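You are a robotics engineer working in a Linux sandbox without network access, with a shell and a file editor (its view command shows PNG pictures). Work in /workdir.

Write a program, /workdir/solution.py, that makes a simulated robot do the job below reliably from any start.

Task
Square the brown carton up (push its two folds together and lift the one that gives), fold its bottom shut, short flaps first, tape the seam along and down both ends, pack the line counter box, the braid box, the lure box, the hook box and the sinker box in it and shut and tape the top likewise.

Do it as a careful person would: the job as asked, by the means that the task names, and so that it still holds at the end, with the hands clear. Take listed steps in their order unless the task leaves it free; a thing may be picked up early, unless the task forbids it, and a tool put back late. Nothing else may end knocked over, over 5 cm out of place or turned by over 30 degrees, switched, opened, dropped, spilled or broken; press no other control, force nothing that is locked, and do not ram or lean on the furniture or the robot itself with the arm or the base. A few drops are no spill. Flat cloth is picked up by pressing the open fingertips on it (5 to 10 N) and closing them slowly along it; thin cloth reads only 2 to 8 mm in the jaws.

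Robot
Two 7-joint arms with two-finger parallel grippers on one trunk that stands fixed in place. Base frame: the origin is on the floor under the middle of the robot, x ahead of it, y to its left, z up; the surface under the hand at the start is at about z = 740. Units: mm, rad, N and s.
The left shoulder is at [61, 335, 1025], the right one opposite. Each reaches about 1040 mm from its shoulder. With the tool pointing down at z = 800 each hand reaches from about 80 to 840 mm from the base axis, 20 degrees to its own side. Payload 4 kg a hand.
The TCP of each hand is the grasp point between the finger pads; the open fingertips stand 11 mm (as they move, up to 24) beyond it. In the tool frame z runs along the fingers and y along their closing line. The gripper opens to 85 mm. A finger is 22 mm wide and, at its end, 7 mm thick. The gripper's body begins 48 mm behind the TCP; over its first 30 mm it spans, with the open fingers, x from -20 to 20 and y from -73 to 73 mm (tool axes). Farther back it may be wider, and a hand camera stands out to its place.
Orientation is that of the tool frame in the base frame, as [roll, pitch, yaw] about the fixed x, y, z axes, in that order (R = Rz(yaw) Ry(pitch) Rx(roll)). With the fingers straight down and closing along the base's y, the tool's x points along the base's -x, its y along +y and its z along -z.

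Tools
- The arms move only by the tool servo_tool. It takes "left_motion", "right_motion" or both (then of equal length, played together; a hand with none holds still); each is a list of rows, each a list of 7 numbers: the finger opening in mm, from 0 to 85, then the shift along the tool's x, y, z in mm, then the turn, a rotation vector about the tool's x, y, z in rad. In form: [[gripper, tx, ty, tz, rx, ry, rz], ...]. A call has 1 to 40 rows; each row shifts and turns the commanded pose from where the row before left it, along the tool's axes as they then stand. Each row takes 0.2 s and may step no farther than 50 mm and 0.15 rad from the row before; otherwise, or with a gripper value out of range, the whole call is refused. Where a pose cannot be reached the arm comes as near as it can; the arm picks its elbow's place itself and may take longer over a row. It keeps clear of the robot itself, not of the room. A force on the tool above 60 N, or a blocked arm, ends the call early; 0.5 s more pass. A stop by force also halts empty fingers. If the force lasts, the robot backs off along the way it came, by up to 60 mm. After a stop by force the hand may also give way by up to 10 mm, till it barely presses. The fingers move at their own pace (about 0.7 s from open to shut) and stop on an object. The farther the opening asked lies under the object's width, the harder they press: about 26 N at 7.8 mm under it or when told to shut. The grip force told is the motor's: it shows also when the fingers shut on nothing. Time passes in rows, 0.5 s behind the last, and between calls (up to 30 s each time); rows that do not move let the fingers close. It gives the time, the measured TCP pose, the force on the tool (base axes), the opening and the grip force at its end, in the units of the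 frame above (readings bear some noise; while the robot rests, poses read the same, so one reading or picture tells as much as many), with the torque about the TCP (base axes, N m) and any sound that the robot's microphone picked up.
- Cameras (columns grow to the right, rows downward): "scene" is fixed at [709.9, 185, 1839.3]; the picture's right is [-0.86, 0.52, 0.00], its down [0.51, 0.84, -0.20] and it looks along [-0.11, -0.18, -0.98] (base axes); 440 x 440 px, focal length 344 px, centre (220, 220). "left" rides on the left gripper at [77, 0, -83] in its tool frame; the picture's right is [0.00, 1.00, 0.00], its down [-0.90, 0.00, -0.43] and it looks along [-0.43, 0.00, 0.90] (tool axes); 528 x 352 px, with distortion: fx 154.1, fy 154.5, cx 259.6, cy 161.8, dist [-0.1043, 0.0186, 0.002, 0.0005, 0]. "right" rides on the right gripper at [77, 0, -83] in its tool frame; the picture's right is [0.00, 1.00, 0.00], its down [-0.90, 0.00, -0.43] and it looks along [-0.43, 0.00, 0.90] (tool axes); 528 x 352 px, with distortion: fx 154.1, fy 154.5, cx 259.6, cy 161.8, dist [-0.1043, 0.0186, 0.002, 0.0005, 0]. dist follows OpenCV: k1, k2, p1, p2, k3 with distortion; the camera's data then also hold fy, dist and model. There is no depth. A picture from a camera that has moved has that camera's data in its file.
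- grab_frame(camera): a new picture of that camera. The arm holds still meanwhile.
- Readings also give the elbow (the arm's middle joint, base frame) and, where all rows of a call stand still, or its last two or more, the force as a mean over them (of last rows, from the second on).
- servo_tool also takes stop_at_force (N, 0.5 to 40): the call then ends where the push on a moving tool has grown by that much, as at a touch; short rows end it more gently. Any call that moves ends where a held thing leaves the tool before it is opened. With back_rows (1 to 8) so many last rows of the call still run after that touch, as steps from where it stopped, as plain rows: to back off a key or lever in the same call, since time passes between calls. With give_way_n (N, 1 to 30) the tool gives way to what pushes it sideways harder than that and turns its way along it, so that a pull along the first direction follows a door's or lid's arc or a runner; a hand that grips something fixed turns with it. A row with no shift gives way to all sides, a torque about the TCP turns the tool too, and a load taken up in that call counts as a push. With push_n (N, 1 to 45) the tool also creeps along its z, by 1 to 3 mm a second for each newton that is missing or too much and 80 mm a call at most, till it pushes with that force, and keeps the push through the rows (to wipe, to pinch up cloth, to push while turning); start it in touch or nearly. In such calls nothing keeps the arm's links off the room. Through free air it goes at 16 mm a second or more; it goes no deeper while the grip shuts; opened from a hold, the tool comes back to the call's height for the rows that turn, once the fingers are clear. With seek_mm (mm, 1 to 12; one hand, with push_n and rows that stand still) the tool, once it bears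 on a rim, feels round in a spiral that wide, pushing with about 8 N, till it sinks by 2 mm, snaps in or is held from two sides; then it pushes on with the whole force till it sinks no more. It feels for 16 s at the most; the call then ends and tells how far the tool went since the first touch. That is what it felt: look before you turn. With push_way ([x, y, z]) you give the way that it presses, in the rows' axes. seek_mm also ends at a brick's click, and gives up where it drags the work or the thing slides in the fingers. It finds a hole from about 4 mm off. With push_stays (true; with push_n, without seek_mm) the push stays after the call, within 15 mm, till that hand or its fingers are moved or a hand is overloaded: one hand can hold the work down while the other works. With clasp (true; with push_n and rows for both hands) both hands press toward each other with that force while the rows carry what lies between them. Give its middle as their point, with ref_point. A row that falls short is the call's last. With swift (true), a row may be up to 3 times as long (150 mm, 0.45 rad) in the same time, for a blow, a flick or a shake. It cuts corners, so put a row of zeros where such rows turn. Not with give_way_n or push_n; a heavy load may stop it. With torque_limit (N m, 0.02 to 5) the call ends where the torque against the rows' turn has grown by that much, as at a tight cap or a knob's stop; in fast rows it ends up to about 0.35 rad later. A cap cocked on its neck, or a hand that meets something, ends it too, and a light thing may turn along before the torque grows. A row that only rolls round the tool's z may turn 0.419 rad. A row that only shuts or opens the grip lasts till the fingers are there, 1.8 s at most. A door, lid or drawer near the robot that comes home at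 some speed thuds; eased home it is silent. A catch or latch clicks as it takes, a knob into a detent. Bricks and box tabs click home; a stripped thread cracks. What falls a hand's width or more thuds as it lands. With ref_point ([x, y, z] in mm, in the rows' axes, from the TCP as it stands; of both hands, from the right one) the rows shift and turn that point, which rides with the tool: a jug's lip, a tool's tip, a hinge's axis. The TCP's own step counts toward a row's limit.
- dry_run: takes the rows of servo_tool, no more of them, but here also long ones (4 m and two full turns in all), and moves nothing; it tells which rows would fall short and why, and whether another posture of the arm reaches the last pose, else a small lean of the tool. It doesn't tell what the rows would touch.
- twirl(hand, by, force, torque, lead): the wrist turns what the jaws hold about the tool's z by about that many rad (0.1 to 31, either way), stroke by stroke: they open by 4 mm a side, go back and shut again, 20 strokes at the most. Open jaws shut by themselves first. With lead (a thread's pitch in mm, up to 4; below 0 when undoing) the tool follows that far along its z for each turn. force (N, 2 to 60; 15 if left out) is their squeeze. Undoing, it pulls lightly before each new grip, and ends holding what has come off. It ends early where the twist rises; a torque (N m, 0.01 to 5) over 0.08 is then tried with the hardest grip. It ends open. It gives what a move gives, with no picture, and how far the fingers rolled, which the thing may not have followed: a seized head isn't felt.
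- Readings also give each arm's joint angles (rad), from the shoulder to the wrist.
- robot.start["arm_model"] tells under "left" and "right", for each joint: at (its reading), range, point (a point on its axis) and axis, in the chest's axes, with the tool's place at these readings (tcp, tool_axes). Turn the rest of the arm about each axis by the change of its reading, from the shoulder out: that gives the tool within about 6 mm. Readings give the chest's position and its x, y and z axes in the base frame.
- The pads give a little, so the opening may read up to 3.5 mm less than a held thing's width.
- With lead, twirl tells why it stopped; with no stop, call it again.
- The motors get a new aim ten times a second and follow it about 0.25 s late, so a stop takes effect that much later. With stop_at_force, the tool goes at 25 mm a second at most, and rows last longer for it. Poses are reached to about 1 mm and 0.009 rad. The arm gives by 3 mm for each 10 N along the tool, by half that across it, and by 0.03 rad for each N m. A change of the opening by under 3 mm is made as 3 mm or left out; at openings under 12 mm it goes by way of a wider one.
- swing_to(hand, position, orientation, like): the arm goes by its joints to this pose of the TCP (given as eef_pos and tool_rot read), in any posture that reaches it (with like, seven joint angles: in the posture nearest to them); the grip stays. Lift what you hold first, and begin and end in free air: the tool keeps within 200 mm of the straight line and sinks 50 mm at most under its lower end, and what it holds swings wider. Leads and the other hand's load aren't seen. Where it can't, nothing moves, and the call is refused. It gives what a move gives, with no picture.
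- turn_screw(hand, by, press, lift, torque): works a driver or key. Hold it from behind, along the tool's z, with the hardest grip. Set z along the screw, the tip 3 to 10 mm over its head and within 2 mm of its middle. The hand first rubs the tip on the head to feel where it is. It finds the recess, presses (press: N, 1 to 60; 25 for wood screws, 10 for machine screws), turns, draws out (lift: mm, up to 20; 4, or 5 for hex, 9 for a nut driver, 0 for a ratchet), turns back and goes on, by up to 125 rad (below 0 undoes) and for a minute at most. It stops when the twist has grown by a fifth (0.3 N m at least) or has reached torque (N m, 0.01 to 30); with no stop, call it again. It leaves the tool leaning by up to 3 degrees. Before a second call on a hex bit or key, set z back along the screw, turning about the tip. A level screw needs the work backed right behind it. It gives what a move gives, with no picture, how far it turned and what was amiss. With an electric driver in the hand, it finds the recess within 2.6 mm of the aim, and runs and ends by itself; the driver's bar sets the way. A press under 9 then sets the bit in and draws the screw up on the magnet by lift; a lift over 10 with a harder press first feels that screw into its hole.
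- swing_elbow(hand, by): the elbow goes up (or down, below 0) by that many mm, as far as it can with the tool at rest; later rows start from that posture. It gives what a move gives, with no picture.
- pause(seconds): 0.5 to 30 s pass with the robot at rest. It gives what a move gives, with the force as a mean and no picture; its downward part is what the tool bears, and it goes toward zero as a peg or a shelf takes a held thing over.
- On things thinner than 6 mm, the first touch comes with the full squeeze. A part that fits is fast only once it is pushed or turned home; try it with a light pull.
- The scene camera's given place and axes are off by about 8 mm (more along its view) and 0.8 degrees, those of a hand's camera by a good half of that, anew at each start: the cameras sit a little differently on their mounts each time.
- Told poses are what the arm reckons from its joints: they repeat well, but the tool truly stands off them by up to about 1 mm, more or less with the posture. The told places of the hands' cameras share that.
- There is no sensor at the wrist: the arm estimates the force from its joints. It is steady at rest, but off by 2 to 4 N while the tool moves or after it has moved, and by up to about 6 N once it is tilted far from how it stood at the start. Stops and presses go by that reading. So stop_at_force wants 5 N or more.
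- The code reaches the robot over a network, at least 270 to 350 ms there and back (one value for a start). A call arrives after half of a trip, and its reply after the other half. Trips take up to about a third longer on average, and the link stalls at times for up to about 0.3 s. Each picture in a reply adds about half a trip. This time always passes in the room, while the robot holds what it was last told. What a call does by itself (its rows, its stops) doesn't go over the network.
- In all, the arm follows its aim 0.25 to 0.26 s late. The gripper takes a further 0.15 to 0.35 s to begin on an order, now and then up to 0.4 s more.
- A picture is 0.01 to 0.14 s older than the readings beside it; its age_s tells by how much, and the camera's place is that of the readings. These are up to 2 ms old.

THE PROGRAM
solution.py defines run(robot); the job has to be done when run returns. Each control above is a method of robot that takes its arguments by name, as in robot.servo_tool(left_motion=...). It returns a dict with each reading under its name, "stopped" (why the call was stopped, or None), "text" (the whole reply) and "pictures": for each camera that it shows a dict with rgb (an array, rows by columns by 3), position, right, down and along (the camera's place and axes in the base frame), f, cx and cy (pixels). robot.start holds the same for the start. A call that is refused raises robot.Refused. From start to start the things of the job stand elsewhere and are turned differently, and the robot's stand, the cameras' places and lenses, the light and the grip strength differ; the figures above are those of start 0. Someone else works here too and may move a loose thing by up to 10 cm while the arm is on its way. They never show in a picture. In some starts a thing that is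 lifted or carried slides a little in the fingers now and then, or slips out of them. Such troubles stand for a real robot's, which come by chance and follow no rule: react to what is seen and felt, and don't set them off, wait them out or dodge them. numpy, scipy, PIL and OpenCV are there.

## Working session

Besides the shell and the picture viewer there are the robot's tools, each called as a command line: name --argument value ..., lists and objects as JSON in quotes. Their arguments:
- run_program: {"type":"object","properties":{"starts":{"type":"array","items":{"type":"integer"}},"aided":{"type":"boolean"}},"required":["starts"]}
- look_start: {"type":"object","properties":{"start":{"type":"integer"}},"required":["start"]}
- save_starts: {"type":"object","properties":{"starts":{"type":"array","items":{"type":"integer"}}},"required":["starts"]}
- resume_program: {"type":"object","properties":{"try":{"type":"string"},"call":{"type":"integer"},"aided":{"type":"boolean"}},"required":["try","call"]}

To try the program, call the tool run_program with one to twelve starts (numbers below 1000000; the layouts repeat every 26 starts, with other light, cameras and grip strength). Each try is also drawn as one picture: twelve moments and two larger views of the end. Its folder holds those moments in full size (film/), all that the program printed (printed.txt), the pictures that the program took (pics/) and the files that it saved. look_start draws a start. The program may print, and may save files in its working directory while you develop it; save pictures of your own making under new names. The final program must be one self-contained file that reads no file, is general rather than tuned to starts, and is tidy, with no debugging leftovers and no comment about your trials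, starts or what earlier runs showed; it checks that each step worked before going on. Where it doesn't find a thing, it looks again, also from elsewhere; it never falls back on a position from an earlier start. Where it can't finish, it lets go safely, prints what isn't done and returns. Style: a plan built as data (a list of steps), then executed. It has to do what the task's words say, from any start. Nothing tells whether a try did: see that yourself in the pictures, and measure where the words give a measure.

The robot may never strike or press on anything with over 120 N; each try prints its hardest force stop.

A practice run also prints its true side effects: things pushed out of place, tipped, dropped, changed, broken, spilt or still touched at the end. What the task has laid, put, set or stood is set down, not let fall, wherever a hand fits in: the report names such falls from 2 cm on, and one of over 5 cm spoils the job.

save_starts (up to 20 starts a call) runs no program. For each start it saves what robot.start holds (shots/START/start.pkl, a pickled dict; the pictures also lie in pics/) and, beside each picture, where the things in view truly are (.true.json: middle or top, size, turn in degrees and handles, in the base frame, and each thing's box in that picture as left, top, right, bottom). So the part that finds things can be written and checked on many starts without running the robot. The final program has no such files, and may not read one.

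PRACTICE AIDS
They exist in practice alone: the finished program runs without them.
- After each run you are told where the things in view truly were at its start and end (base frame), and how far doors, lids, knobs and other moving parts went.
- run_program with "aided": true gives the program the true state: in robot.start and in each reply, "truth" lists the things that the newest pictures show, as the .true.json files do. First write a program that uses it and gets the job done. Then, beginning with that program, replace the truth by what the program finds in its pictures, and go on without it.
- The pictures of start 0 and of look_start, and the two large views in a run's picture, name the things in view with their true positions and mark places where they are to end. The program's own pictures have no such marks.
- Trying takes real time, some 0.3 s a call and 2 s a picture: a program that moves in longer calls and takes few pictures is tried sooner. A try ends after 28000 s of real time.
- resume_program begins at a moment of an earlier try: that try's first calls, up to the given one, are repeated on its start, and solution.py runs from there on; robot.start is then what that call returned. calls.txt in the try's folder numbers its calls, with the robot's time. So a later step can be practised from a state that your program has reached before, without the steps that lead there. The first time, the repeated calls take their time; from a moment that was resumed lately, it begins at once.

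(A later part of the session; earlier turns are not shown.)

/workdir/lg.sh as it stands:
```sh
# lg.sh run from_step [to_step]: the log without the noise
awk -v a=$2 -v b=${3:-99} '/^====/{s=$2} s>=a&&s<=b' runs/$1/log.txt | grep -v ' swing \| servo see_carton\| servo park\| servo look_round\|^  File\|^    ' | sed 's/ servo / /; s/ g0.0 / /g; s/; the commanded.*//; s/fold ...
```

```bash
cd /workdir && cat src/70_shut.py
```

```text
# ---------------------------------------------------------------- folding the flaps
# Poses are in the standing carton's frame: x along the seam to the robot's left, y towards the robot.

def on_flap(out, folded, along_flap):
    """A place on the outer face of the flap on this side, and that face's normal."""
    hinge = 112 * out + 47 * Z if abs(out[0]) > 0.5 else 77 * out + 51 * Z
    normal = cos(folded) * out + sin(folded) * Z
    return hinge + along_flap * (cos(folded) * Z - sin(folded) * out) + 2 * normal, normal


def short_finger(hand, folded, off=0):
    out, lean = SIDE[hand] * X, np.interp(folded, (0, 90, 135), (40, 25, 15))
    place, normal = on_flap(out, folded, 60)
    return hand_on(place + off * normal, normal, frame(-sin(lean) * out - cos(lean) * Z, out))


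def near_flap_finger(folded, off=0):
    """The right hand bears on the flap's edge at first: a level push would slide the light carton away."""
    R = turn(Y, -25) @ turn(X, -25) @ frame(-Z, -Y)
    if folded < 60:
        return hand_at(on_flap(Y, folded, Carton.FLAP)[0] - 55 * X, R, (0, 0, tip(0) + off))
    place, normal = on_flap(Y, folded, 64)
    return hand_on(place + off * normal - 55 * X, normal, R)


def far_flap_finger(folded, off=0, lean=0):
    place, normal = on_flap(-Y, folded, 60)
    return hand_on(place + off * normal - 10 * X, normal, turn(X, -lean) @ frame(-sin(35) * X - cos(35) * Z, X))


def on_short_flaps(off, lean):
    """The open left hand by the far wall, with a fingertip on each short flap."""
    return hand_at(vec(0, -45, 30), turn(X, -lean) @ turn(Y, 6) @ frame(-Z, -Y), (0, 0, tip(85) + off))


def bar(x, z, y):
    """The shut right hand, nearly level, with its fingers across the seam."""
    return hand_at(vec(x, y, z), frame(-cos(14) * Y - sin(14) * Z, Z), (-11, 0, 24))


def closing_works():
    return [('left', [short_finger('left', 0, 20), short_finger('left', 60), on_short_flaps(112, 10),
                      raised(far_flap_finger(0, 15, 10), 30), gun_at(-160, 0, 88) @ GUN_GRASP, gun_at(160, 0, 50) @ GUN_GRASP]),
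            ('right', [short_finger('right', 0, 20), short_finger('right', 120), near_flap_finger(0, 15),
                       near_flap_finger(90), bar(40, 120, -40), bar(-60, 75, 110)])]


def farthest_fold(job, side, blocks):
    """How far a short flap can be bent into the carton before it meets these blocks."""
    x, _, z = apply(inverse(job.carton.middle()), outline(blocks, 25)).T
    inward, down = 112 - side * x, 43 - z
    return np.min(90 + np.degrees(np.arctan2(down, inward)), where=np.hypot(inward, down) < Carton.FLAP + 3, initial=135)


def fold_short_flaps(job):
    """Bend both short flaps well past the level, so that they spring back to near it."""
    arms, carton = job.arms, job.carton
    arms.opening.update(left=0, right=0)
    W = job.see_carton()
    overbent = {hand: farthest_fold(job, SIDE[hand], job.contents()) for hand in HANDS}
    for _ in range(2 * TRIES):
        first = {'left': carton.flaps[0], 'right': carton.flaps[2]}
        if sin(carton.flaps[::2]).mean() > 0.9:
            return

        def stroke(hand):
            return [W @ short_finger(hand, folded) for folded in np.linspace(first[hand], overbent[hand], 12)]

        job.bring_both({hand: [W @ short_finger(hand, first[hand], 25)] + stroke(hand) for hand in HANDS})
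        before, W = W, job.see_carton()
        if max(apart(before, W)) > 12:
            continue
        arms.move(**{hand: stroke(hand) for hand in HANDS}, speed=40)
        arms.wait(20)
        arms.move(**{hand: [W @ short_finger(hand, folded, 3) for folded in (overbent[hand] - 12, 95, 80)]
                     + [W @ raised(short_finger(hand, 70, 3), 85)] for hand in HANDS}, speed=60)
        carton.flaps[::2] = 78
        W = job.see_carton({7: (-8, 96), 9: (-8, 96)})
    raise Trouble('the short flaps do not stay down')


def fold_long_flaps(job):
    """Fold both long flaps and keep them shut for a while, so that they stay half shut.

    The short flaps stand up a little and would bar the first long one, so the left hand holds them down meanwhile.
    """
    arms, carton = job.arms, job.carton
    W = job.see_carton()
    for _ in range(2 * TRIES):
        near, far = carton.flaps[1::2]
        if min(near, far) > 46:
            return
        lean = job.least_lean('left', lambda lean: [W @ on_short_flaps(112, lean)], (0, 4, 7, 10))
        hold = far < 20

        def near_stroke():
            return [W @ near_flap_finger(folded) for folded in np.linspace(near, 97, 12)]

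        arms.opening.update(left=85, right=0)
        if hold:
            arms.travel('left', [W @ on_short_flaps(off, lean) for off in (112, 0)])
        arms.travel('right', [W @ near_flap_finger(near, 25)] + near_stroke())
        before, W = W, job.see_carton()
        if max(apart(before, W)) > 12:
            continue
        if hold:
            gap = pose(Carton.FLAP * (sin(carton.flaps[2]) - sin(carton.flaps[0])) / 2 * X)
            arms.move(left=[W @ gap @ on_short_flaps(off, lean) for off in (70, 45)] + [W @ on_short_flaps(0, lean)],
                      speed=50, rest=1)
        arms.move(right=near_stroke(), speed=30, rest=1)
        if hold:
            arms.move(left=W @ on_short_flaps(112, lean))
        carton.flaps[:3] = 90
        W = job.see_carton({8: (-8, 92)})
        if carton.flaps[1] < 70:
            arms.move(right=raised(arms.aim['right'], 100))
            carton.flaps[1] = 30
            W = job.see_carton({8: (-8, 92)}, HANDS)
            continue
        lean = job.least_lean('left', lambda lean: [W @ raised(far_flap_finger(0, 15, lean), 30)], (0, 5, 10, 15))
        stroke = [W @ far_flap_finger(far, 12, lean)] + [W @ far_flap_finger(a, 0, lean) for a in np.linspace(far, 93, 9)]
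        arms.opening['left'] = 0
        arms.travel('left', [raised(stroke[0], 40)] + stroke)
        arms.move(right=raised(arms.aim['right'], -7), speed=20)      # pins the carton to the table
        arms.move(left=stroke, speed=30)
        arms.wait(45)
        arms.move(left=[W @ far_flap_finger(a, 3, lean) for a in (80, 65, 50, 38)] + [W @ raised(far_flap_finger(38, 3, lean), 50)],
                  right=[W @ near_flap_finger(a, 5) for a in (80, 65, 50, 38)] + [W @ near_flap_finger(38, 50)], speed=50)
        carton.flaps[:] = 87, 50, 87, 50
        W = job.see_carton({8: (-8, 92), 10: (-8, 92)})
    raise Trouble('the long flaps do not fold')


# ---------------------------------------------------------------- the tape gun

GUN_GRASP = pose((-95, -30, 5), frame(vec(sin(52), 0, -cos(52)), Z))
HANDLE_END = vec(-178, -30, 6)


def end_pinch(G, askew=0, pitch=25):
    """The left hand round the very end of the gun's handle, pointing along it and down by the pitch."""
    return G @ pose(HANDLE_END, turn(Z, askew) @ frame(vec(cos(pitch), 0, -sin(pitch)), Z))


def shove_gun(job, plan):
    """Slide the gun on the table by the end of its handle.

    From the gun's pose, plan gives how far to swivel it about its roll and how far then to pull it.
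    """
    arms, G = job.arms, job.gun.place()
    arms.opening['left'] = 60
    for _ in range(TRIES):
        swivel, pull = plan(G)
        turned = G @ upright(0, 0, 0, swivel)
        goal = turned @ pose((-pull, 0, 0))
        pitch = job.least_lean('left', lambda pitch: [end_pinch(G, swivel, pitch), end_pinch(goal, 0, pitch)], (49, 41, 33, 25), 12)
        arc = [end_pinch(G @ upright(0, 0, 0, a), swivel - a, pitch) for a in np.linspace(0, swivel, 5)]
        pulled = end_pinch(goal, 0, pitch)
        arms.travel('left', [arc[0] @ pose((12, 0, -65))] + arc + [pulled, pulled @ pose((12, 0, -65))])
        before, G = G, job.see(job.gun, ['left'])
        if max(apart(before, G)) < 6:
            break
    arms.move(left=arc[0], speed=60)
    arms.opening['left'] = 42
    arms.move(left=arc, speed=25)
    arms.grip(left=0)
    if arms.width('left') > 15:
        arms.go(left=pulled, speed=40, rest=1)
        job.gun.put(goal)
    arms.grip(left=60)
    arms.move(left=arms.aim['left'] @ pose((12, 0, -65)), speed=60)
    job.see(job.gun, ['left'])


def draw_gun_near(job):
    """Swivel and pull the gun no farther than it takes for the left hand to reach round its handle."""
    chain = job.arms.chain['left']

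    def plan(G):
        turned = (yaw_of(G) - yaw_of(job.gun_home) + 180) % 360 - 180
        least = next((a for a in range(0, 30, 2) if chain.spare_reach(end_pinch(G, a)) > 5), 30)
        ways = [(a, pull) for a in range(least, int(max(least, 21 - turned)) + 1) for pull in range(0, 200, 5)]
        return max(ways, key=lambda way: 9 * min(10, chain.spare_reach(
            G @ upright(0, 0, 0, way[0]) @ pose((-way[1], 0, 0)) @ GUN_GRASP)) - way[0] - way[1])

    for _ in range(TRIES):
        if chain.spare_reach(job.gun.place() @ GUN_GRASP) > 3:
            return
        shove_gun(job, plan)
    if chain.spare_reach(job.gun.place() @ GUN_GRASP) < 0:
        raise Trouble('the tape gun is out of reach')


def push_gun_home(job):
    def plan(G):
        return 0, -apply(inverse(G), job.gun_home[:3, 3])[0]

    for _ in range(TRIES):
        if abs(plan(job.gun.place())[1]) < 22:
            return
        shove_gun(job, plan)
    raise Trouble('the tape gun is not back in its place')


def gun_at(x, z, pitch):
    """The gun with its roller's axle at (x, z) over the seam and its handle raised by this angle."""
    nose, back = -cos(pitch) * X - sin(pitch) * Z, cos(pitch) * Z - sin(pitch) * X
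    return pose((x, 0, z), np.column_stack([nose, back, Y])) @ pose(-Gun.ROLLER)


def way_up(grasp):
    """The gun's way off the table: first nearer, for the stretched arm can hardly lift it."""
    back = -unit(grasp[:3, 2] * (1, 1, 0))
    return [pose(nearer * back + height * Z) @ grasp for nearer, height in ((3, 8), (60, 22), (100, 150))]


def take_gun(job, later):
    """Take the gun by its handle, in a posture that suits the later poses."""
    arms, gun = job.arms, job.gun
    for _ in range(2 * TRIES):
        draw_gun_near(job)
        G = gun.place()
        grasp = G @ GUN_GRASP
        arms.opening['left'] = 60
        arms.travel('left', [grasp @ pose((0, 0, -110)), grasp, *way_up(grasp)], later)
        if max(apart(job.see(gun, ['left']), G)) > 15 or arms.chain['left'].spare_reach(gun.place() @ GUN_GRASP) < 0:
            continue
        grasp = gun.place() @ GUN_GRASP
        arms.move(left=grasp @ pose((0, 0, -55)))
        arms.move(left=grasp, speed=60, rest=1)
        arms.grip(left=0)
        if 19 < arms.width('left') < 26:
            if job.gun_rest is None:
                job.gun_rest = gun.place()
            gun.put(arms.pose('left') @ inverse(GUN_GRASP))
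            job.pick('left', gun)
            arms.move(left=way_up(grasp), speed=45)
            return
        arms.grip(left=60)
        arms.move(left=grasp @ pose((0, 0, -110)))
    raise Trouble('the tape gun cannot be taken')


def lay_gun_down(job):
    arms = job.arms
    rest = job.gun_rest @ inverse(job.grasp['left'])
    arms.travel('left', [*way_up(rest)[::-1], rest])
    rest = job.gun_rest @ inverse(job.present_grasp('left'))
    arms.move(left=way_up(rest)[1::-1], speed=60)
    arms.go(left=raised(rest, -1), speed=25, rest=1, guard=12)
    job.let_go('left', 60, job.gun_rest)
    arms.move(left=arms.aim['left'] @ pose((0, 0, -110)))
    job.see(job.gun, ['left'])


def with_gun(job, later, work):
    """Take the gun, do some work with it and lay it down, unless it slips out on the way."""
    try:
        take_gun(job, later)
        work()
        lay_gun_down(job)
    except Lost:
        job.let_go('left', 60, job.under('left', Gun.HEIGHT))
        job.sight(job.gun, job.take())


# Where the roller's axle is aimed (x, z) and the handle's pitch.  The aim lies a little inside the carton,
# and the springs of arm and grip turn that into the roller's pressure.
UP_THE_NEAR_END = [(-135, -5, 88), (-115, -5, 88), (-115, 48, 88), (-118, 62, 88), (-113, 70, 88), (-99, 69, 88),
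                   (-88, 61, 88), (-70, 60, 88)]
ALONG_THE_SEAM = [(0, 60, 65), (80, 60, 40)]
DOWN_THE_FAR_END = [(110, 60, 35), (119, 59, 33), (123, 54, 31), (121, 45, 30), (113, 42, 30), (113, 0, 30),
                    (115, 0, 40)]
CUTTING = [(115, 0, pitch) for pitch in (47, 52, 56, 60)]
AWAY = [(140, 0, 56), (170, 40, 56)]


def hold_flaps(job):
    """Press the long flaps down with the right hand, its fingertips just past the far flap's edge."""
    arms, carton = job.arms, job.carton
    arms.opening['right'] = 0
    for _ in range(TRIES):
        W = job.see_carton({8: (30, 92), 10: (30, 92)}, ['left'])
        y = max(on_flap(-Y, carton.flaps[3], Carton.FLAP)[0][1] - 6, -27)
        above, pressing = W @ bar(40, 75 + Carton.FLAP * cos(min(carton.flaps[1::2])), y), W @ bar(40, 44, y)
        arms.travel('right', [above, pressing, W @ bar(40, 75, 110), W @ bar(-60, 75, 110), W @ bar(-60, 45, -2)],
                    others=[W @ gun_at(x, z, 88) @ GUN_GRASP for x, z in ((-165, 30), (-115, -5), (-70, 60))])
        arms.move(right=pressing, speed=40, rest=1)
        carton.flaps[:] = 88
        W = job.see_carton({8: (30, 92), 10: (30, 92)})
        if min(carton.flaps[1::2]) > 80:
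            return W
        arms.move(right=above, speed=60)
    raise Trouble('the flaps cannot be held shut')


def run_tape(job, way):
    """With the gun in hand, lay one strip up the near end, along the seam and down the far end, and cut it."""
    arms = job.arms
    arms.travel('left', way)
    W, grasp = job.see_carton(), inverse(job.present_grasp('left'))

    def roll(stations, speed=30):
        arms.move(left=[W @ gun_at(*station) @ grasp for station in stations], speed=speed, rest=1)

    roll(UP_THE_NEAR_END)
    arms.move(right=[raised(arms.aim['right'], 25), W @ bar(40, 75, 110)])
    roll(ALONG_THE_SEAM, 45)
    arms.move(right=[W @ bar(-60, 75, 110), W @ bar(-60, 70, -2)])
    arms.move(right=W @ bar(-60, 44, -2), speed=20, rest=1)
    W = job.see_carton()
    roll(DOWN_THE_FAR_END)
    for station in CUTTING:
        roll([station])
        if arms.heard('snap'):
            break
    roll(AWAY, 60)


def tape_shows(view, W, strip, beside):
    """How much the colour along a strip on the carton differs from that on both sides of it."""
    colours = [np.log(np.median(sample(view.rgb, view.pixels(apply(W, strip + k * beside))), axis=0) + 10)
               for k in (0, -1, 1)]
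    return min(np.linalg.norm(colours[0] - other) for other in colours[1:])


def taped(job):
    """Whether tape is seen down both ends and along the seam."""
    W = job.carton.middle()
    for hand in HANDS:
        eyes = [vec(SIDE[hand] * (300 - k / 2), 30 + k, 190 + k / 2) for k in (0, 40, 80, 120)]
        job.arms.travel(hand, [job.arms.roomy(hand, [W @ camera_at(eye, vec(SIDE[hand] * 100, 0, 20)) for eye in eyes])])
    W, marks = job.see_carton(), []
    for hand, view in zip(HANDS, job.take(*HANDS)):
        down = np.array([(SIDE[hand] * 114, y, z) for y in range(-12, 13, 4) for z in range(12, 26, 3)])
        top = np.array([(SIDE[hand] * x, y, 54) for y in (-15, -10, 10, 15) for x in range(10, 80, 8)])
        marks += [tape_shows(view, W, strip, 48 * Y) for strip in (down, top)]
    return min(marks) > 0.1


def tape_seam(job):
    arms = job.arms
    for _ in range(TRIES):
        W = hold_flaps(job)
        way = [W @ gun_at(*station) @ GUN_GRASP
               for station in [(-165, 30, 88)] + UP_THE_NEAR_END + ALONG_THE_SEAM + DOWN_THE_FAR_END + CUTTING + AWAY]
        with_gun(job, way, lambda: run_tape(job, way))
        arms.move(right=[raised(arms.aim['right'], 30), W @ bar(0, 130, 100)])
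        if taped(job):
            return
    raise Trouble('the tape does not show all along')


# ---------------------------------------------------------------- turning the carton over

def clasp(hand, rolled, off, lifted):
    """The open hand with its fingertips at an end wall, while the carton is rolled about its seam."""
    end, pitch = SIDE[hand] * X, 30 - rolled * 65 / 180
    return raised(pose(rotation=turn(X, rolled)) @ hand_on((114 + off) * end, end, frame(-cos(pitch) * end - sin(pitch) * Z, -Z), 85), lifted)


def clasping_works(rolled):
    return [(hand, [clasp(hand, rolled, 50, 20), clasp(hand, rolled, 0, 85)]) for hand in HANDS]


def turn_over(job):
    """Clasp the carton by its ends, roll it half a turn and set it down on its taped bottom."""
    arms, carton = job.arms, job.carton
    if carton.state[2] < ON_LEGS - 30:
        return
    packing = [('left', [pose((x, 15, 180), turn(X, 7) @ DOWN) for x in (-26, 40)]),
               ('right', [pose((-48, -20, 180), turn(X, -16) @ DOWN)])]
    goal = job.best_spot(ON_BOTTOM + 1, packing + closing_works() + clasping_works(180), 40)
    arms.opening.update(left=85, right=85)
    W = carton.middle()
    for _ in range(TRIES):
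        W = upright(*W[:3, 3], yaw_of(W))
        high = raised(goal, W[2, 3] - goal[2, 3])

        def roll(hand, nearer):
            return [between(W, high, a / 180) @ pose(nearer * sin(a) * Y) @ clasp(hand, a, -4, 85) for a in range(0, 181, 15)]

        nearer = max(job.least_lean(hand, lambda nearer: roll(hand, nearer), (0, 25, 50, 75), 15) for hand in HANDS)
        ways = {hand: roll(hand, nearer) + [goal @ clasp(hand, 180, -4, 20)] for hand in HANDS}
        job.bring_both({hand: [W @ clasp(hand, 0, 50, 20), W @ clasp(hand, 0, 0, 0)] + ways[hand] for hand in HANDS})
        before, W = W, job.see_carton()
        if max(apart(before, W)) < 8:
            break
    arms.move(**{hand: W @ clasp(hand, 0, 8, 0) for hand in HANDS}, speed=80)
    arms.move(**{hand: W @ clasp(hand, 0, -4, 0) for hand in HANDS}, speed=15, rest=1)
    arms.move(**{hand: W @ clasp(hand, 0, -4, 40) for hand in HANDS}, speed=60)
    arms.move(**ways, speed=80, spin=28)
    arms.move(**{hand: goal @ clasp(hand, 180, -4, 0) for hand in HANDS}, speed=25, rest=2)
    arms.move(**{hand: [goal @ clasp(hand, 180, 15, 0), goal @ clasp(hand, 180, 50, 70)] for hand in HANDS}, speed=80)
    carton.put(raised(goal, -1))
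    carton.state[6:] = [180 - carton.angle] + [0] * 4 + [90] * 4
    job.see_carton(hands=HANDS)
```

```bash
cd /workdir && Q=1 bash lg.sh 052_start117 7 | cut -c1-230 | head -110 | grep -v "^[0-9]* dry row" | head -90
```

```text
==== 7 tape the bottom
  SEE carton #23  3s a0.68  609 24 83 | 88 89 53 88 51 err [ 0.4 -1.1 -0.1] | -0 -0 -0 -0 -1 tilt 0 
180 468s hold_flaps R 618 63 1006 F -1 -2 -3 q[124 81 35 167 -151 -90 68]  
181 471s hold_flaps R 620 63 935 F -4 -3 7 q[124 96 35 168 -144 -92 48]  
  SEE carton #24  3s a0.57  605 24 83 | 89 81 86 82 91 err [-0.4 -1.4 -0.3] | 1 -9 2 -8 1 tilt 0 
186 482s take_gun L 881 66 842 F -2 -2 1 g60.4 q[4 114 -42 110 -3 9 51]  
  SEE tape gun #25  0s a65 38 [1054.1   -1.2  -30.7] err [ 7.9  1.   0.  -0.7  0. ]
189 485s take_gun L 919 43 807 F -0 -0 1 g60.4 q[11 129 -39 85 -2 18 50]  
190 487s take_gun L 956 20 775 F -3 -1 3 g60.4 q[19 147 -36 48 -2 35 49]  
191 489s take_gun L 956 21 774 F -1 -3 1 g22.0 q[19 147 -36 48 -2 35 49]  
  SEE held #26 tape gun [-2.5 -2.5  2.5 -1.8 -0.2 -0.4] 77 18 None
193 496s take_gun L 871 72 925 F -0 -2 -4 g22.0 q[4 99 -39 112 -4 22 46]  
195 503s run_tape L 578 -161 1098 F 1 -1 -5 g22.0 q[74 68 -46 99 86 117 199]  
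  SEE carton #27  1s a0.57  605 25 83 | 88 81 85 82 91 err [ 0.3 -1.2 -0.6] | 0 -9 1 -8 1 tilt 0 
  SEE held #28 tape gun [-0.1 -3.5  2.2 -2.5 -0.5 -0.3] 66 7 None
200 514s run_tape L 588 -66 1130 F -0 -2 -2 g22.0 q[54 50 -50 119 78 108 210]   heard: rip, rip, rip
201 516s run_tape R 480 80 958 F -0 -1 -3 q[148 84 27 182 -166 -111 52]   heard: rip
202 524s run_tape L 627 240 1081 F -1 -1 3 g22.0 q[-108 96 -152 175 37 47 273]   heard: rip, rip, rip, rip
203 527s run_tape R 581 -32 953 F -3 -3 -4 q[125 81 38 203 -124 -95 22]  
204 529s run_tape R 581 -33 934 F -4 -4 9 q[124 87 37 203 -122 -98 15]  
  SEE carton #29  1s a0.41  607 26 83 | 88 81 89 85 92 err [-1.1 -1.5  0.1] | 0 -9 -1 -5 1 tilt 0 
208 538s run_tape L 632 279 1018 F -0 4 -4 g22.0 q[-112 110 -151 180 63 45 264]   heard: rip, rip, rip
209 541s run_tape L 629 259 1034 F -1 3 -4 g22.0 q[-106 95 -148 180 64 45 258]   heard: snap
210 543s run_tape L 632 284 1089 F -0 -1 -4 g22.0 q[-109 85 -157 167 62 66 261]  
212 550s lay_gun_down L 870 72 920 F -2 -2 -4 g22.0 q[3 100 -43 113 9 20 35]  
  SEE held #30 tape gun [-1.8 -3.4  4.  -2.   0.2 -1.1] 73 15 None
214 555s lay_gun_down L 951 22 774 F -2 -1 -2 g22.0 q[17 146 -44 51 12 34 41]  
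215 556s lay_gun_down L 956 20 774 F -1 0 2 g22.0 q[18 148 -45 48 12 35 43]  
216 561s let_go L 956 20 778 F -2 -2 1 g60.0 q[18 148 -44 47 12 37 42]  
217 562s lay_gun_down L 882 65 842 F -3 -1 0 g60.0 q[4 115 -43 108 12 11 38]  
  SEE tape gun #31  0s a65 36 [1052.6   -3.9  -31.3] err [ 7.5  1.4  0.  -0.3  0. ]
220 566s tape_seam R 485 38 1013 F -2 -2 -3 q[148 68 31 194 -162 -109 56]  
222 570s taped L 612 312 944 F -1 0 2 g60.0 q[-87 119 -125 123 22 124 150]  
224 575s taped R 548 -255 944 F -1 -2 0 q[-9 62 38 179 200 -131 -76]  
  SEE carton #32  1s a0.47  606 26 84 | 89 75 89 83 88 err [-0.4 -1.2 -0.1] | 1 -15 -1 -7 -3 tilt 0 BAD
  SEE carton #34  3s a0.49  606 26 84 | 88 71 46 82 89 err [-0.1 -1.2  0.1] | 0 -19 -44 -8 -1 tilt 0 BAD
236 595s hold_flaps R 597 67 1011 F -4 -4 -2 q[56 98 -88 166 209 168 -225]  
237 598s hold_flaps R 598 67 934 F -4 -3 4 q[59 113 -82 168 218 173 -239]  
  SEE carton #35  3s a0.49  606 26 84 | 88 82 89 84 90 err [ 0.3 -1.4 -0.1] | -0 -8 -1 -6 -0 tilt 0 
242 608s take_gun L 881 63 842 F -2 -2 1 g60.0 q[3 115 -46 109 21 10 31]  
  SEE tape gun #36  0s a63 35 [1052.5   -3.7  -31.2] err [ 7.4  1.4  0.  -0.2  0. ]
245 611s take_gun L 918 41 808 F -1 -1 -1 g60.0 q[8 130 -47 84 22 20 34]  
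246 613s take_gun L 955 18 775 F -1 -0 2 g60.0 q[16 149 -52 48 22 36 40]  
247 616s take_gun L 955 18 775 F 0 -2 2 g22.0 q[16 149 -52 48 22 36 40]  
  SEE held #37 tape gun [-2.9 -2.5  1.6 -1.9 -0.1 -0.5] 79 16 None
249 622s take_gun L 870 71 924 F -2 -1 -4 g22.0 q[0 101 -48 112 18 22 30]  
250 swing_to REFUSED it found no way there; nothing moved 581 -160 1097 80 67 -33 98 77 114 203
250 swing_to REFUSED it found no way there; nothing moved 873 -78 1290 35 89 -66 87 -91 -65 -36
250 swing_to REFUSED it found no way there; nothing moved 581 -160 1187 73 75 -72 63 104 148 215
250 swing_to REFUSED it found no way there; nothing moved 581 -160 1187 103 67 25 66 27 132 237
253 628s run_tape L 868 71 1050 F -1 -1 -6 g22.0 q[1 88 -52 96 20 50 24]  
256 swing_to REFUSED it found no way there; nothing moved 836 -131 1292 30 83 -70 96 -87 -42 -50
256 swing_to REFUSED it found no way there; nothing moved 581 -160 1097 65 74 -70 97 104 126 193
256 swing_to REFUSED it found no way there; nothing moved 581 -160 1097 80 67 -33 98 77 114 203
256 swing_to REFUSED it found no way there; nothing moved 849 -100 1385 36 82 -68 79 -91 -51 -38
256 swing_to REFUSED it found no way there; nothing moved 581 -160 1187 74 74 -70 63 102 147 215
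256 swing_to REFUSED it found no way there; nothing moved 581 -160 1187 93 68 -5 65 51 135 229
261 swing_to REFUSED it found no way there; nothing moved 836 -131 1292 30 83 -70 96 -87 -42 -50
261 swing_to REFUSED it found no way there; nothing moved 581 -160 1097 65 74 -70 97 104 126 193
261 swing_to REFUSED it found no way there; nothing moved 581 -160 1097 80 67 -33 98 77 114 203
261 swing_to REFUSED it found no way there; nothing moved 849 -100 1385 36 82 -68 79 -91 -51 -38
261 swing_to REFUSED it found no way there; nothing moved 581 -160 1187 74 74 -70 63 102 147 215
261 swing_to REFUSED it found no way there; nothing moved 581 -160 1187 93 68 -5 65 51 135 229
265 641s run_tape L 868 70 1180 F -1 -2 -5 g22.0 q[9 86 -50 55 18 91 25]  
266 swing_to REFUSED it found no way there; nothing moved 818 -163 1399 34 82 -70 76 -88 -21 -50
266 swing_to REFUSED it found no way there; nothing moved 581 -160 1097 69 71 -60 97 97 122 196
266 swing_to REFUSED it found no way there; nothing moved 581 -160 1097 93 65 -2 99 54 107 214
266 swing_to REFUSED it found no way there; nothing moved 581 -160 1187 77 72 -57 63 91 144 217
266 swing_to REFUSED it found no way there; nothing moved 581 -160 1187 93 68 -5 65 51 135 229
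268 swing_to REFUSED it found no way there; nothing moved 818 -163 1399 34 82 -70 76 -88 -21 -50
268 swing_to REFUSED it found no way there; nothing moved 581 -160 1097 69 71 -60 97 97 122 196
268 swing_to REFUSED it found no way there; nothing moved 581 -160 1097 93 65 -2 99 54 107 214
268 swing_to REFUSED it found no way there; nothing moved 581 -160 1187 77 72 -57 63 91 144 217
268 swing_to REFUSED it found no way there; nothing moved 581 -160 1187 93 68 -5 65 51 135 229
  TROUBLE NoWay('the left arm finds no way to [ 581. -160. 1097.]') ['f', 'tape_seam', 'with_gun', '<lambda>', 'run_tape', 'travel']
271 652s lay_gun_down L 869 72 926 F 0 -2 -4 g22.0 q[1 100 -46 113 19 21 27]  
  SEE held #38 tape gun [-2.8 -2.6  1.3 -2.   0.1 -0.9] 75 10 None
273 657s lay_gun_down L 951 21 775 F -1 -1 -4 g22.0 q[16 146 -49 52 22 34 36]  
274 660s lay_gun_down L 955 20 775 F -2 0 -2 g22.0 q[17 148 -50 48 22 36 38]  
275 663s let_go L 955 20 775 F -2 -2 1 g60.4 q[17 148 -50 48 22 36 38]  
276 665s lay_gun_down L 882 63 843 F -1 -1 1 g60.4 q[4 115 -45 108 22 11 29]  
  SEE tape gun #39  0s a65 37 [1054.1   -3.8  -31.2] err [ 7.   1.2  0.  -0.2  0. ]
279 671s withdraw L 828 96 893 F -0 -1 0 g60.8 q[-6 96 -47 136 21 4 28]  
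282 680s withdraw R 520 76 947 F -4 -2 -3 q[75 104 -76 177 198 178 -251]  
  SEE carton #40  8s a0.52  579 29 86 | 88 75 47 79 62 err [-0.1 -1.2  0. ] | 0 -15 -43 -11 -28 tilt 0 BAD
  SEE carton #41  3s a0.49  580 29 86 | 88 69 47 73 65 err [-0.1 -1.4 -0. ] | 0 -21 -43 -17 -25 tilt 0 BAD
298 717s hold_flaps R 577 69 1010 F -4 -2 -2 q[154 84 72 178 -161 -68 61]  
299 720s hold_flaps R 578 69 934 F -2 -3 9 q[152 101 69 179 -152 -69 36]  
  SEE carton #42  3s a0.53  581 29 86 | 88 81 46 84 89 err [-0.2 -1.5  0. ] | 0 -9 -44 -6 -2 tilt 0 BAD
303 727s hold_flaps R 577 70 1010 F -3 -3 -2 q[154 84 71 178 -162 -68 62]  
```

```bash
cd /workdir && cat src/20_arms.py
```

```text
# ---------------------------------------------------------------- the arms

WRIST = 309.5                 # from the wrist's centre to the TCP
LENS = vec(77, 0, -83)        # the hand camera in the tool frame
DOWN = frame(-Z, X)


def tip(opening):
    """How far the fingertips stand beyond the TCP."""
    return 24 - 57 * (1 - np.sqrt(1 - (opening / 114 - 0.11) ** 2))


def wrist(M):
    return M[:3, 3] - WRIST * M[:3, 2]


def hand_at(place, rotation, point):
    """The tool pose that brings this point of the hand to a place."""
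    return pose(place - rotation @ np.asarray(point, float), rotation)


def hand_on(place, normal, rotation, opening=0):
    """The tool pose in which the fingertips' nearest edge touches a surface."""
    stand_off = 11 * abs(normal @ rotation[:, 0]) + (opening / 2 + 7) * abs(normal @ rotation[:, 1])
    return hand_at(place + stand_off * normal, rotation, (0, 0, tip(opening)))


def camera_at(place, target, up=Z):
    return hand_at(place, frame(target - place, up), LENS)


def hand_points(opening):
    """Points on the hand's outline in the tool frame."""
    half, end = opening / 2, tip(opening)
    lower, upper = min(half + 33, 73), 63 + opening / 9
    profile = np.array([(11, half, end), (11, half + 7, end), (11, half + 9, -12), (18, half + 12, -18),
                        (18, lower, -21), (18, upper, -78)])
    finger = [*np.linspace(profile[:-1], profile[1:], 4).reshape(-1, 3), (20, 15, -48)]
    fittings = [(88, 13, -82), (99, 13, -100), (-56, 22, -80), (-56, 22, -116), (84, 47, -140), (84, 47, -162)]
    return np.array([(sx * x, sy * y, z) for x, y, z in finger for sx in (1, -1) for sy in (1, -1)]
                    + [(x, sy * y, z) for x, y, z in fittings for sy in (1, -1)]
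                    + [(39 * cos(a), 39 * sin(a), -s) for s in range(100, 290, 20) for a in range(0, 360, 45)], float)


class Chain:
    """Kinematics of one arm."""

    def __init__(self, start, hand):
        model = start['arm_model'][hand]
        chest = pose(start['chest position'], np.array(start['chest axes']).T)
        self.zero = np.array(model['at'])
        self.low, self.high = np.array(model['range']).T
        self.points = apply(chest, model['point'])
        self.axes = np.array([chest[:3, :3] @ unit(axis) for axis in model['axis']])
        x, _, z = np.array(model['tool_axes'])
        self.tool = chest @ pose(model['tcp'], frame(z, x))
        self.shoulder = self.points[1]

    def forward(self, q):
        """The tool's pose, and each joint's place and axis."""
        R, shift = np.eye(3), np.zeros(3)
        points, axes = np.empty((7, 3)), np.empty((7, 3))
        for i in range(7):
            points[i], axes[i] = R @ self.points[i] + shift, R @ self.axes[i]
            R = R @ from_rotvec(self.axes[i] * (q[i] - self.zero[i]))
            shift = points[i] - R @ self.points[i]
        return pose(shift, R) @ self.tool, points, axes

    def solve(self, goal, q, rounds, centring=0.0):
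        """Joint angles near q that reach the goal, or None."""
        low, high = self.low + 0.03, self.high - 0.03
        for k in range(rounds):
            M, points, axes = self.forward(q)
            error = np.r_[(goal[:3, 3] - M[:3, 3]) / 300, to_rotvec(goal[:3, :3] @ M[:3, :3].T)]
            if np.linalg.norm(error) < 1e-3 and (k > 8 or not centring):
                break
            J = np.vstack([np.cross(axes, M[:3, 3] - points).T / 300, axes.T])
            pull = -centring * ((2 * q - low - high) / (high - low)) ** 5 * (np.arange(7) != 3)
            for _ in range(2):
                step = pull + J.T @ np.linalg.solve(J @ J.T + 1e-3 * np.eye(6), error - J @ pull)
                stuck = ((q >= high) & (step > 0)) | ((q <= low) & (step < 0))
                if not stuck.any():
                    break
                J = J * ~stuck
            q = np.clip(q + step * min(1, 0.4 / (np.abs(step).max() + 1e-9)), low, high)
        return q if np.linalg.norm(error) < 7e-3 else None

    def follow(self, path, q):
        """The postures along a path, or None where it leaves the arm's reach."""
        track = [q]
        for A, B in zip(path, path[1:]):
            count = in_steps(A, B, 60, 18)
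            for i in range(count):
                q = self.solve(between(A, B, (i + 1) / count), q, 16)
                if q is None:
                    return None
                track.append(q)
        return np.array(track)

    def ease(self, track, taken):
        """A mark for postures: high for joints far from their ends, a bent wrist, an elbow up and out, and a free arm."""
        room = min(np.minimum(track - self.low, self.high - track).min(), 0.15 + np.abs(track[:, 5]).min() / 2)
        links = np.array([self.links(q) for q in track[::-2]])
        free = distances(links.reshape(-1, 3), taken).min() - 48
        outwards = np.cross(Z, links[:, -1] - self.shoulder) * np.sign(self.shoulder[1])
        elbow_out = ((links[:, 3] - self.shoulder) * outwards).sum(axis=1) / np.linalg.norm(outwards, axis=1)
        return (min(room, 0.35) + min(links[:, 3, 2].min() - 1250, 0) / 1000 + min(elbow_out.min() + 60, 0) / 800
                + min(free - 30, 0) / 150)

    def links(self, q):
        """Points along the arm from the middle of the upper arm to the wrist."""
        joints = self.forward(q)[1]
        return np.vstack([np.linspace(joints[2], joints[3], 4), np.linspace(joints[3], joints[5], 7)])

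    def postures(self, path, now, taken=()):
        """Marks and postures at the start of a path from which it can be followed, the best first."""
        seeds = [vec(a, 0.8, -a, 1.2, b, c, d) for a in (-0.5, 0.5) for b, c in ((0, 1), (0, -1), (1.8, 1), (-1.8, 1))
                 for d in (-1.8, 1.8)]
        found = []
        for seed in [now] + seeds:
            q = self.solve(path[0], seed, 60, centring=0.1)
            if q is not None and q[1] > -0.3 and all(np.abs(q - other).max() > 0.3 for _, other in found):
                track = self.follow(path, q)
                if track is not None:
                    change = 0.07 * np.abs(q - now)[:6].max() + 0.01 * abs(q - now)[6]
                    found.append((self.ease(track, taken) - change, q))
        return sorted(found, key=lambda item: -item[0])

    def legs(self, a, b):
        """The straight way between two postures, in pieces over which the tool keeps near a straight line."""
        if np.abs(b - a).max() < 1e-6:
            return []
        track = np.linspace(a, b, 3 + int(np.abs(b - a).max() / 0.1))
        places = np.array([self.forward(q)[0][:3, 3] for q in track])
        strays = np.linalg.norm(places - np.linspace(places[0], places[-1], len(track)), axis=1).max()
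        if strays < 160 and places[:, 2].min() > places[[0, -1], 2].min() - 35:
            return [track]
        return self.legs(a, (a + b) / 2) + self.legs((a + b) / 2, b)

    def spare_reach(self, *poses):
        """How much farther the arm could stretch at the worst of these tool poses."""
        return min(728 - np.linalg.norm(wrist(M) - self.shoulder) for M in poses)


class Arms:
    """Moves the two arms and keeps what they last told."""

    def __init__(self, robot, obstacles):
        self.robot, self.obstacles = robot, obstacles
        self.chain = {hand: Chain(robot.start, hand) for hand in HANDS}
        self.told = robot.start
        self.aim = {hand: self.pose(hand) for hand in HANDS}
        self.opening = dict.fromkeys(HANDS, 85)
        self.load = dict.fromkeys(HANDS, ())      # blocks in the tool frame of what each hand carries
        self.least_width = dict.fromkeys(HANDS, 0)
        self.margin = 25                          # how far a way through free air keeps off things

    def pose(self, hand):
        return pose(self.told[hand + '_eef_pos'], Rotation.from_euler('xyz', self.told[hand + '_tool_rot']).as_matrix())

    def joints(self, hand):
        return np.array(self.told[hand + '_joint angles'])

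    def force(self, hand):
        return np.array(self.told[hand + '_force'])

    def width(self, hand):
        return self.told[hand + '_grip_width']

    def heard(self, sound):
        """Whether this was the last sound of the last call."""
        return bool(re.search(r'heard:.*%s\W*$' % sound, self.told['text'], re.MULTILINE))

    def body(self, hand, posture=None):
        """Blocks that hold the arm and its hand, as they stand or in another posture."""
        M, joints, _ = self.chain[hand].forward(self.joints(hand) if posture is None else posture)
        M = self.pose(hand) if posture is None else M
        half = self.width(hand) / 2
        return [rod(joints[1], joints[3], 55), rod(joints[3], joints[5], 50),
                block(M, (-45, 45), (-45, 45), (-WRIST - 45, -80)), block(M, (-56, 99), (-30, 30), (-162, -85)),
                block(M, (-20, 20), (-72, 72), (-85, -46))] + [
                part for side in (1, -1) for part in (block(M, (-20, 20), (side * (half - 12), side * 72), (-46, -15)),
                                                      block(M, (-11, 11), (side * half, side * (half + 9)), (-15, 22)))]

    def note(self, reply, **aims):
        """Take in the reply to a call that was to bring hands to these poses.  False if it did not."""
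        self.told = reply
        arrived = not reply['stopped'] and 'out of reach' not in reply['text']
        self.aim.update(aims if arrived else {hand: self.pose(hand) for hand in aims})
        for hand in HANDS:
            if self.load[hand] and self.width(hand) < self.least_width[hand]:
                self.load[hand] = ()
                raise Lost('the %s hand has lost what it held' % hand)
        return arrived

    def wait(self, seconds):
        for left in np.arange(seconds, 0, -30):
            self.note(self.robot.pause(seconds=float(min(left, 30))))

    def stopped_idly(self, hands):
        """Whether the last call ended only because a pushing finger lost touch or a joint fell behind."""
        why = self.told['stopped'] or ''
        unloaded = all(np.linalg.norm(self.force(hand)) < 12 for hand in hands)
        return 'left the tool' in why or ('blocked' in why and unloaded)

    def rows(self, hand, poses):
        steps = [inverse(A) @ B for A, B in zip([self.aim[hand]] + poses, poses)]
        return [[float(v) for v in (self.opening[hand], *S[:3, 3], *to_rotvec(S[:3, :3]))] for S in steps]

    def go(self, speed=150, spin=34, rest=0, guard=None, **ways):
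        """Lead the named hands through poses together, at mm/s and degrees/s.  False if it ended early."""
        ways = {hand: way if isinstance(way, list) else [way] for hand, way in ways.items()}
        plan = {hand: [self.aim[hand]] for hand in ways}
        for k in range(max(map(len, ways.values()))):
            legs = {hand: (plan[hand][-1], way[min(k, len(way) - 1)]) for hand, way in ways.items()}
            count = max(in_steps(*leg, speed / 5, spin / 5) for leg in legs.values())
            for hand, leg in legs.items():
                plan[hand] += [between(*leg, (i + 1) / count) for i in range(count)]
        plan = {hand: poses[1:] + poses[-1:] * rest for hand, poses in plan.items()}
        options = {'stop_at_force': guard} if guard else {}
        stops = 0
        while all(plan.values()):
            reply = self.robot.servo_tool(**{hand + '_motion': self.rows(hand, poses[:40]) for hand, poses in plan.items()},
                                          **options)
            if self.note(reply, **{hand: poses[:40][-1] for hand, poses in plan.items()}):
                plan = {hand: poses[40:] for hand, poses in plan.items()}
            elif stops < 4 and self.stopped_idly(plan):
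                stops, row = stops + 1, max(0, int(re.search(r'row (\d+)', reply['stopped']).group(1)) - 1)
                plan = {hand: [between(self.aim[hand], poses[row], s) for s in (0.2, 0.4, 0.6, 0.8)] + poses[row:]
                        for hand, poses in plan.items()}
            else:
                return False
        return True

    def move(self, **how):
        """As go, for a move that has to run to its end."""
        if not self.go(**how):
            raise Trouble('a move ended early (%s)' % (self.told['stopped'] or 'out of reach'))

    def grip(self, **openings):
        self.opening.update(openings)
        self.go(rest=4, **{hand: self.aim[hand] for hand in openings})

    def reaches(self, hand, path):
        """Whether the robot itself can follow a path from its present posture."""
        poses = [self.aim[hand]] + path
        legs = [i + 1 for i in range(len(path))]
        length = np.cumsum([apart(poses[i - 1], poses[i]) for i in legs], axis=0)
        count = min(40, int(((length[:, 0] < 3900) & (length[:, 1] < 700)).sum()))
        reply = self.robot.dry_run(**{hand + '_motion': self.rows(hand, path[:count])})
        return 'would fall short: row' not in reply['text']

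    def clear(self, hand, track):
        """Whether arm, hand and load keep off everything in these postures; near the ends less room will do."""
        other, chain = OTHER[hand], self.chain[hand]
        blocks = self.obstacles() + self.body(other) + [(self.pose(other) @ M, half) for M, half in self.load[other]]
        shape = np.vstack([hand_points(self.opening[hand]), outline(self.load[hand], 4)])
        points = np.array([np.vstack([chain.links(q), apply(chain.forward(q)[0], shape)]) for q in track])
        room = distances(points.reshape(-1, 3), blocks).reshape(len(track), -1)
        room = np.minimum(room[:, :11].min(axis=1) - 48, room[:, 11:].min(axis=1))
        needs = [min(room[end] - 3, room[end] / 2) + np.linalg.norm(points[:, 11] - points[end, 11], axis=1) / 5
                 for end in (0, -1)]
        return room[-1] > -5 and (room >= np.minimum(np.minimum(*needs), self.margin)).all()

    def roomy(self, hand, poses):
        """The first of these poses that is within reach and well off everything, or the nearest to that."""
        blocks, shape = self.obstacles() + self.body(OTHER[hand]), hand_points(self.opening[hand])
        return max(poses, key=lambda M: min(self.chain[hand].spare_reach(M), 5,
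                                            distances(apply(M, shape), blocks).min() - 25))

    def aloft(self, hand, M, height):
        """A pose raised, and drawn towards the shoulder as far as it takes to stay within reach."""
        chain = self.chain[hand]
        toward = unit((chain.shoulder - M[:3, 3]) * (1, 1, 0))
        poses = [pose(height * Z + back * toward) @ M for back in range(0, 200, 10)]
        return next((M for M in poses if chain.spare_reach(M) > 10), poses[-1])

    def travel(self, hand, path, later=(), others=()):
        """Bring a hand through free air to the start of a path.

        The posture has to suit all of the path.  As far as can be, it also suits the later poses
        and leaves the other arm room for the poses named as others.
        """
        other = OTHER[hand]
        taken = self.body(other)
        for _, q in self.postures(other, others)[:1] if others else ():
            taken += self.body(other, q) + self.body(other, self.chain[other].follow(others, q)[-1])
        near = distances(apply(path[0], hand_points(self.opening[hand])), self.obstacles()).min() < 70
        leads = [[self.aloft(hand, path[0], height)] for height in (90, 180)]
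        for lift, margin in ((0, 25), (130, 25), (0, 10), (130, 10), (0, 2)):
            self.margin = margin
            if lift:
                self.glide(hand, [self.aloft(hand, self.aim[hand], lift)], -1)
            if self.glide(hand, path, -1 if self.load[hand] else 0.15, later, taken):
                return
            best = self.postures(hand, path, later, taken)
            if best and best[0][0] < 0.25 and self.glide(hand, path, best[0][0] - 0.05, later, taken):
                return
            for lead in (*leads, []) if near else ([], *leads):
                goals = self.postures(hand, lead + path, later, taken) if lead else best
                if self.swing(hand, lead + path, goals) and (not lead or self.glide(hand, path, -1)):
                    return
            if self.glide(hand, path, -1):
                return
        raise NoWay('the %s arm finds no way to %s' % (hand, path[0][:3, 3].round()))

    def postures(self, hand, path, later=(), taken=()):
        """Marks and postures for a path and the later poses, or failing that for the path alone."""
        chain, now = self.chain[hand], self.joints(hand)
        return later and chain.postures([*path, *later], now, taken) or chain.postures(path, now, taken)

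    def glide(self, hand, path, ease, later=(), taken=()):
        """Go to the start of a path in the present posture, if that is good for it."""
        chain, start, goal = self.chain[hand], self.aim[hand], path[0]
        top = max(start[2, 3], goal[2, 3])
        for extra in (None, 0, 50, 100, 170):
            via = [] if extra is None else [self.aloft(hand, M, top + extra - M[2, 3]) for M in (start, goal)]
            lead = chain.follow([start] + via + [goal], self.joints(hand))
            if lead is None or not self.clear(hand, lead):
                continue
            rest = chain.follow([*path, *later], lead[-1])
            if rest is not None and chain.ease(rest, taken) > ease and self.reaches(hand, via + path):
                return self.go(**{hand: via + [goal]}, speed=220, spin=40)
        return False

    def swing(self, hand, path, goals):
        """Go to the start of a path by the joints, into one of these marked postures.

        On the way the arm may be raised by some share towards a pose in which the hand is high above everything.
        Postures with a joint near its end are left out, for the robot may take another one in their stead.
        """
        chain, now = self.chain[hand], self.joints(hand)
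        room = max(self.margin, 12) / 100
        goals = [q for _, q in goals if np.delete(np.minimum(q - chain.low, chain.high - q), 3).min() > room]
        for goal, lift in itertools.product(goals[:3], (0, 0.5, 1)):
            high = [q + lift * (vec(0, 0.3, 0, 1.3, 0, 0, 0) - q) * (0, 1, 0, 1, 0, 0, 0) for q in (now, goal)]
            legs = [leg for a, b in zip([now] + high, high + [goal]) for leg in chain.legs(a, b)]
            if not self.clear(hand, np.concatenate(legs)):
                continue
            for leg in legs:
                M = path[0] if leg is legs[-1] else chain.forward(leg[-1])[0]
                try:
                    reply = self.robot.swing_to(hand=hand, position=M[:3, 3].tolist(), like=leg[-1].tolist(),
                                                orientation=Rotation.from_matrix(M[:3, :3]).as_euler('xyz').tolist())
                except self.robot.Refused:
                    break
                if not self.note(reply, **{hand: M}) or np.abs(self.joints(hand) - leg[-1]).max() > 0.6:
                    return False
            else:
                return self.reaches(hand, path)
            if leg is not legs[0]:
                return False
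        return False
```

```bash
cd /workdir && cat lk.py rv.py && python lk.py 052_start117 33
```

```text
# lk.py run look[:cam]... : sheet of the pictures of looks
import sys,pickle,glob,cv2,numpy as np
run=sys.argv[1]; D=pickle.load(open(f'runs/{run}/dev.pkl','rb')); P=sorted(glob.glob(f'runs/{run}/pics/*.png'))
n=max(v[1] for l in D['looks'] for v in l['views'])+1; P=P[-n:]
ims=[]
for a in sys.argv[2:]:
    k,_,c=a.partition(':')
    for cam,i,_ in D['looks'][int(k)]['views']:
        if not c or cam[0] in c:
            assert cam in P[i],(cam,P[i]); im=cv2.imread(P[i])
            if cam=='scene': im=cv2.resize(im[90:330,40:400],(528,352),interpolation=cv2.INTER_CUBIC)
            cv2.putText(im,f'{k}{cam[0]}',(4,16),0,0.6,(0,255,255),2); ims.append(im)
cols=2 if len(ims) in (2,4) else min(3,len(ims)); ims+=[ims[0]*0]*(-len(ims)%cols)
cv2.imwrite('v.png',np.vstack([np.hstack(ims[i:i+cols]) for i in range(0,len(ims),cols)]))
# replay of looks: job,views=load(run,k)
import sys,pickle,glob,json,cv2,numpy as np,types,functools
import lib,tools
from lib import *
np.set_printoptions(precision=1,suppress=True,linewidth=200)
_s=open('/workdir/dev/shim.py').read(); exec(_s[_s.index('def restore'):_s.index('_take,_sc')])
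@functools.lru_cache(99)
def data(run):
    run=sorted(glob.glob(f'/workdir/runs/{run}*'))[0]; D=pickle.load(open(run+'/dev.pkl','rb')); P=sorted(glob.glob(run+'/pics/*.png'),key=lambda p:int(p.split('/')[-1].split('_')[0]))
    return D,P[-(max(v[1] for l in D['looks'] for v in l['views'])+1):]
def load(run,k):
    D,P=data(run); l=D['looks'][k]; job=Job(types.SimpleNamespace(start=tools.start(int(P[0].split('_start')[1].split('/')[0].split('_')[0])))); restore(job,l['job'])
    V=[]
    for cam,i,arms in l['views']:
        if len(arms)==14:
            old,arms=arms,[]
            for b in (old[:7],old[7:]):
                M=b[4][0]@pose((0,0,50)); half=apply(inverse(M),b[5][0][:3,3])[1]-4.5
                arms+=b[:4]+b[5:]+[block(M,(-20,20),(-72,72),(-85,-46))]+[block(M,(-20,20),(s*(half-12),s*72),(-46,-15)) for s in (1,-1)]
        assert cam in P[i]; pic=tools.loadpic(P[i]); V.append(View(cam,dict(pic,rgb=pic['rgb']*float(l.get('gain',1))),job.casts[cam],job.mounts,arms)); V[-1].path=P[i]
    return job,V,l
def draw(v,things,others=(),k=2):
    im=cv2.resize(cv2.imread(v.path),None,fx=k,fy=k,interpolation=cv2.INTER_CUBIC)
    for t in things:
        for p in v.pixels(along(wires(t),*v.edge_spots(t,others,3))): cv2.circle(im,tuple(int(x) for x in (p+0.5)*k),1,(255,255,0),-1)
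    return im
def sheet(ims,cols=2,crop=None):
    if crop: ims=[im[crop[1]:crop[3],crop[0]:crop[2]] for im in ims]
    h,w=max(i.shape[0] for i in ims),max(i.shape[1] for i in ims); ims=[np.pad(i,((0,h-i.shape[0]),(0,w-i.shape[1]),(0,0))) for i in ims]; ims+=[ims[0]*0]*(-len(ims)%cols)
    cv2.imwrite('/workdir/v.png',np.vstack([np.hstack(ims[i:i+cols]) for i in range(0,len(ims),cols)]))
def set_arms(job,**qs):
    a=job.arms; a.told=dict(a.told)
    for h,(q,g) in qs.items():
        q=np.array(q)/100; M=a.chain[h].forward(q)[0]; a.aim[h]=M; a.opening[h]=g
        a.told.update({h+'_eef_pos':M[:3,3],h+'_tool_rot':Rotation.from_matrix(M[:3,:3]).as_euler('xyz'),h+'_joint angles':q,h+'_grip_width':g})
def rooms(job,hand,track):
    a=job.arms; o=HANDS[1-HANDS.index(hand)]; out={}
    groups=dict(room=job.room()[:2],leaflet=job.room()[2:3],wall=job.room()[3:],things=job.things(),other=a.body(o))
    for q in track:
        M,J,_=a.chain[hand].forward(q); parts=dict(arm=(np.array([*np.linspace(J[2],J[3],4),*np.linspace(J[3],J[5],7)]),48),hand=(apply(M,hand_points(a.opening[hand])),0))
        if a.load[hand]: parts['load']=(apply(M,outline(a.load[hand],4)),0)
        v=min((distances(p,b).min()-r,n,g) for n,(p,r) in parts.items() for g,b in groups.items())
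        print('%s %.0f %s-%s'%(M[:3,3].round(),*v),end='; ')
    print()
```

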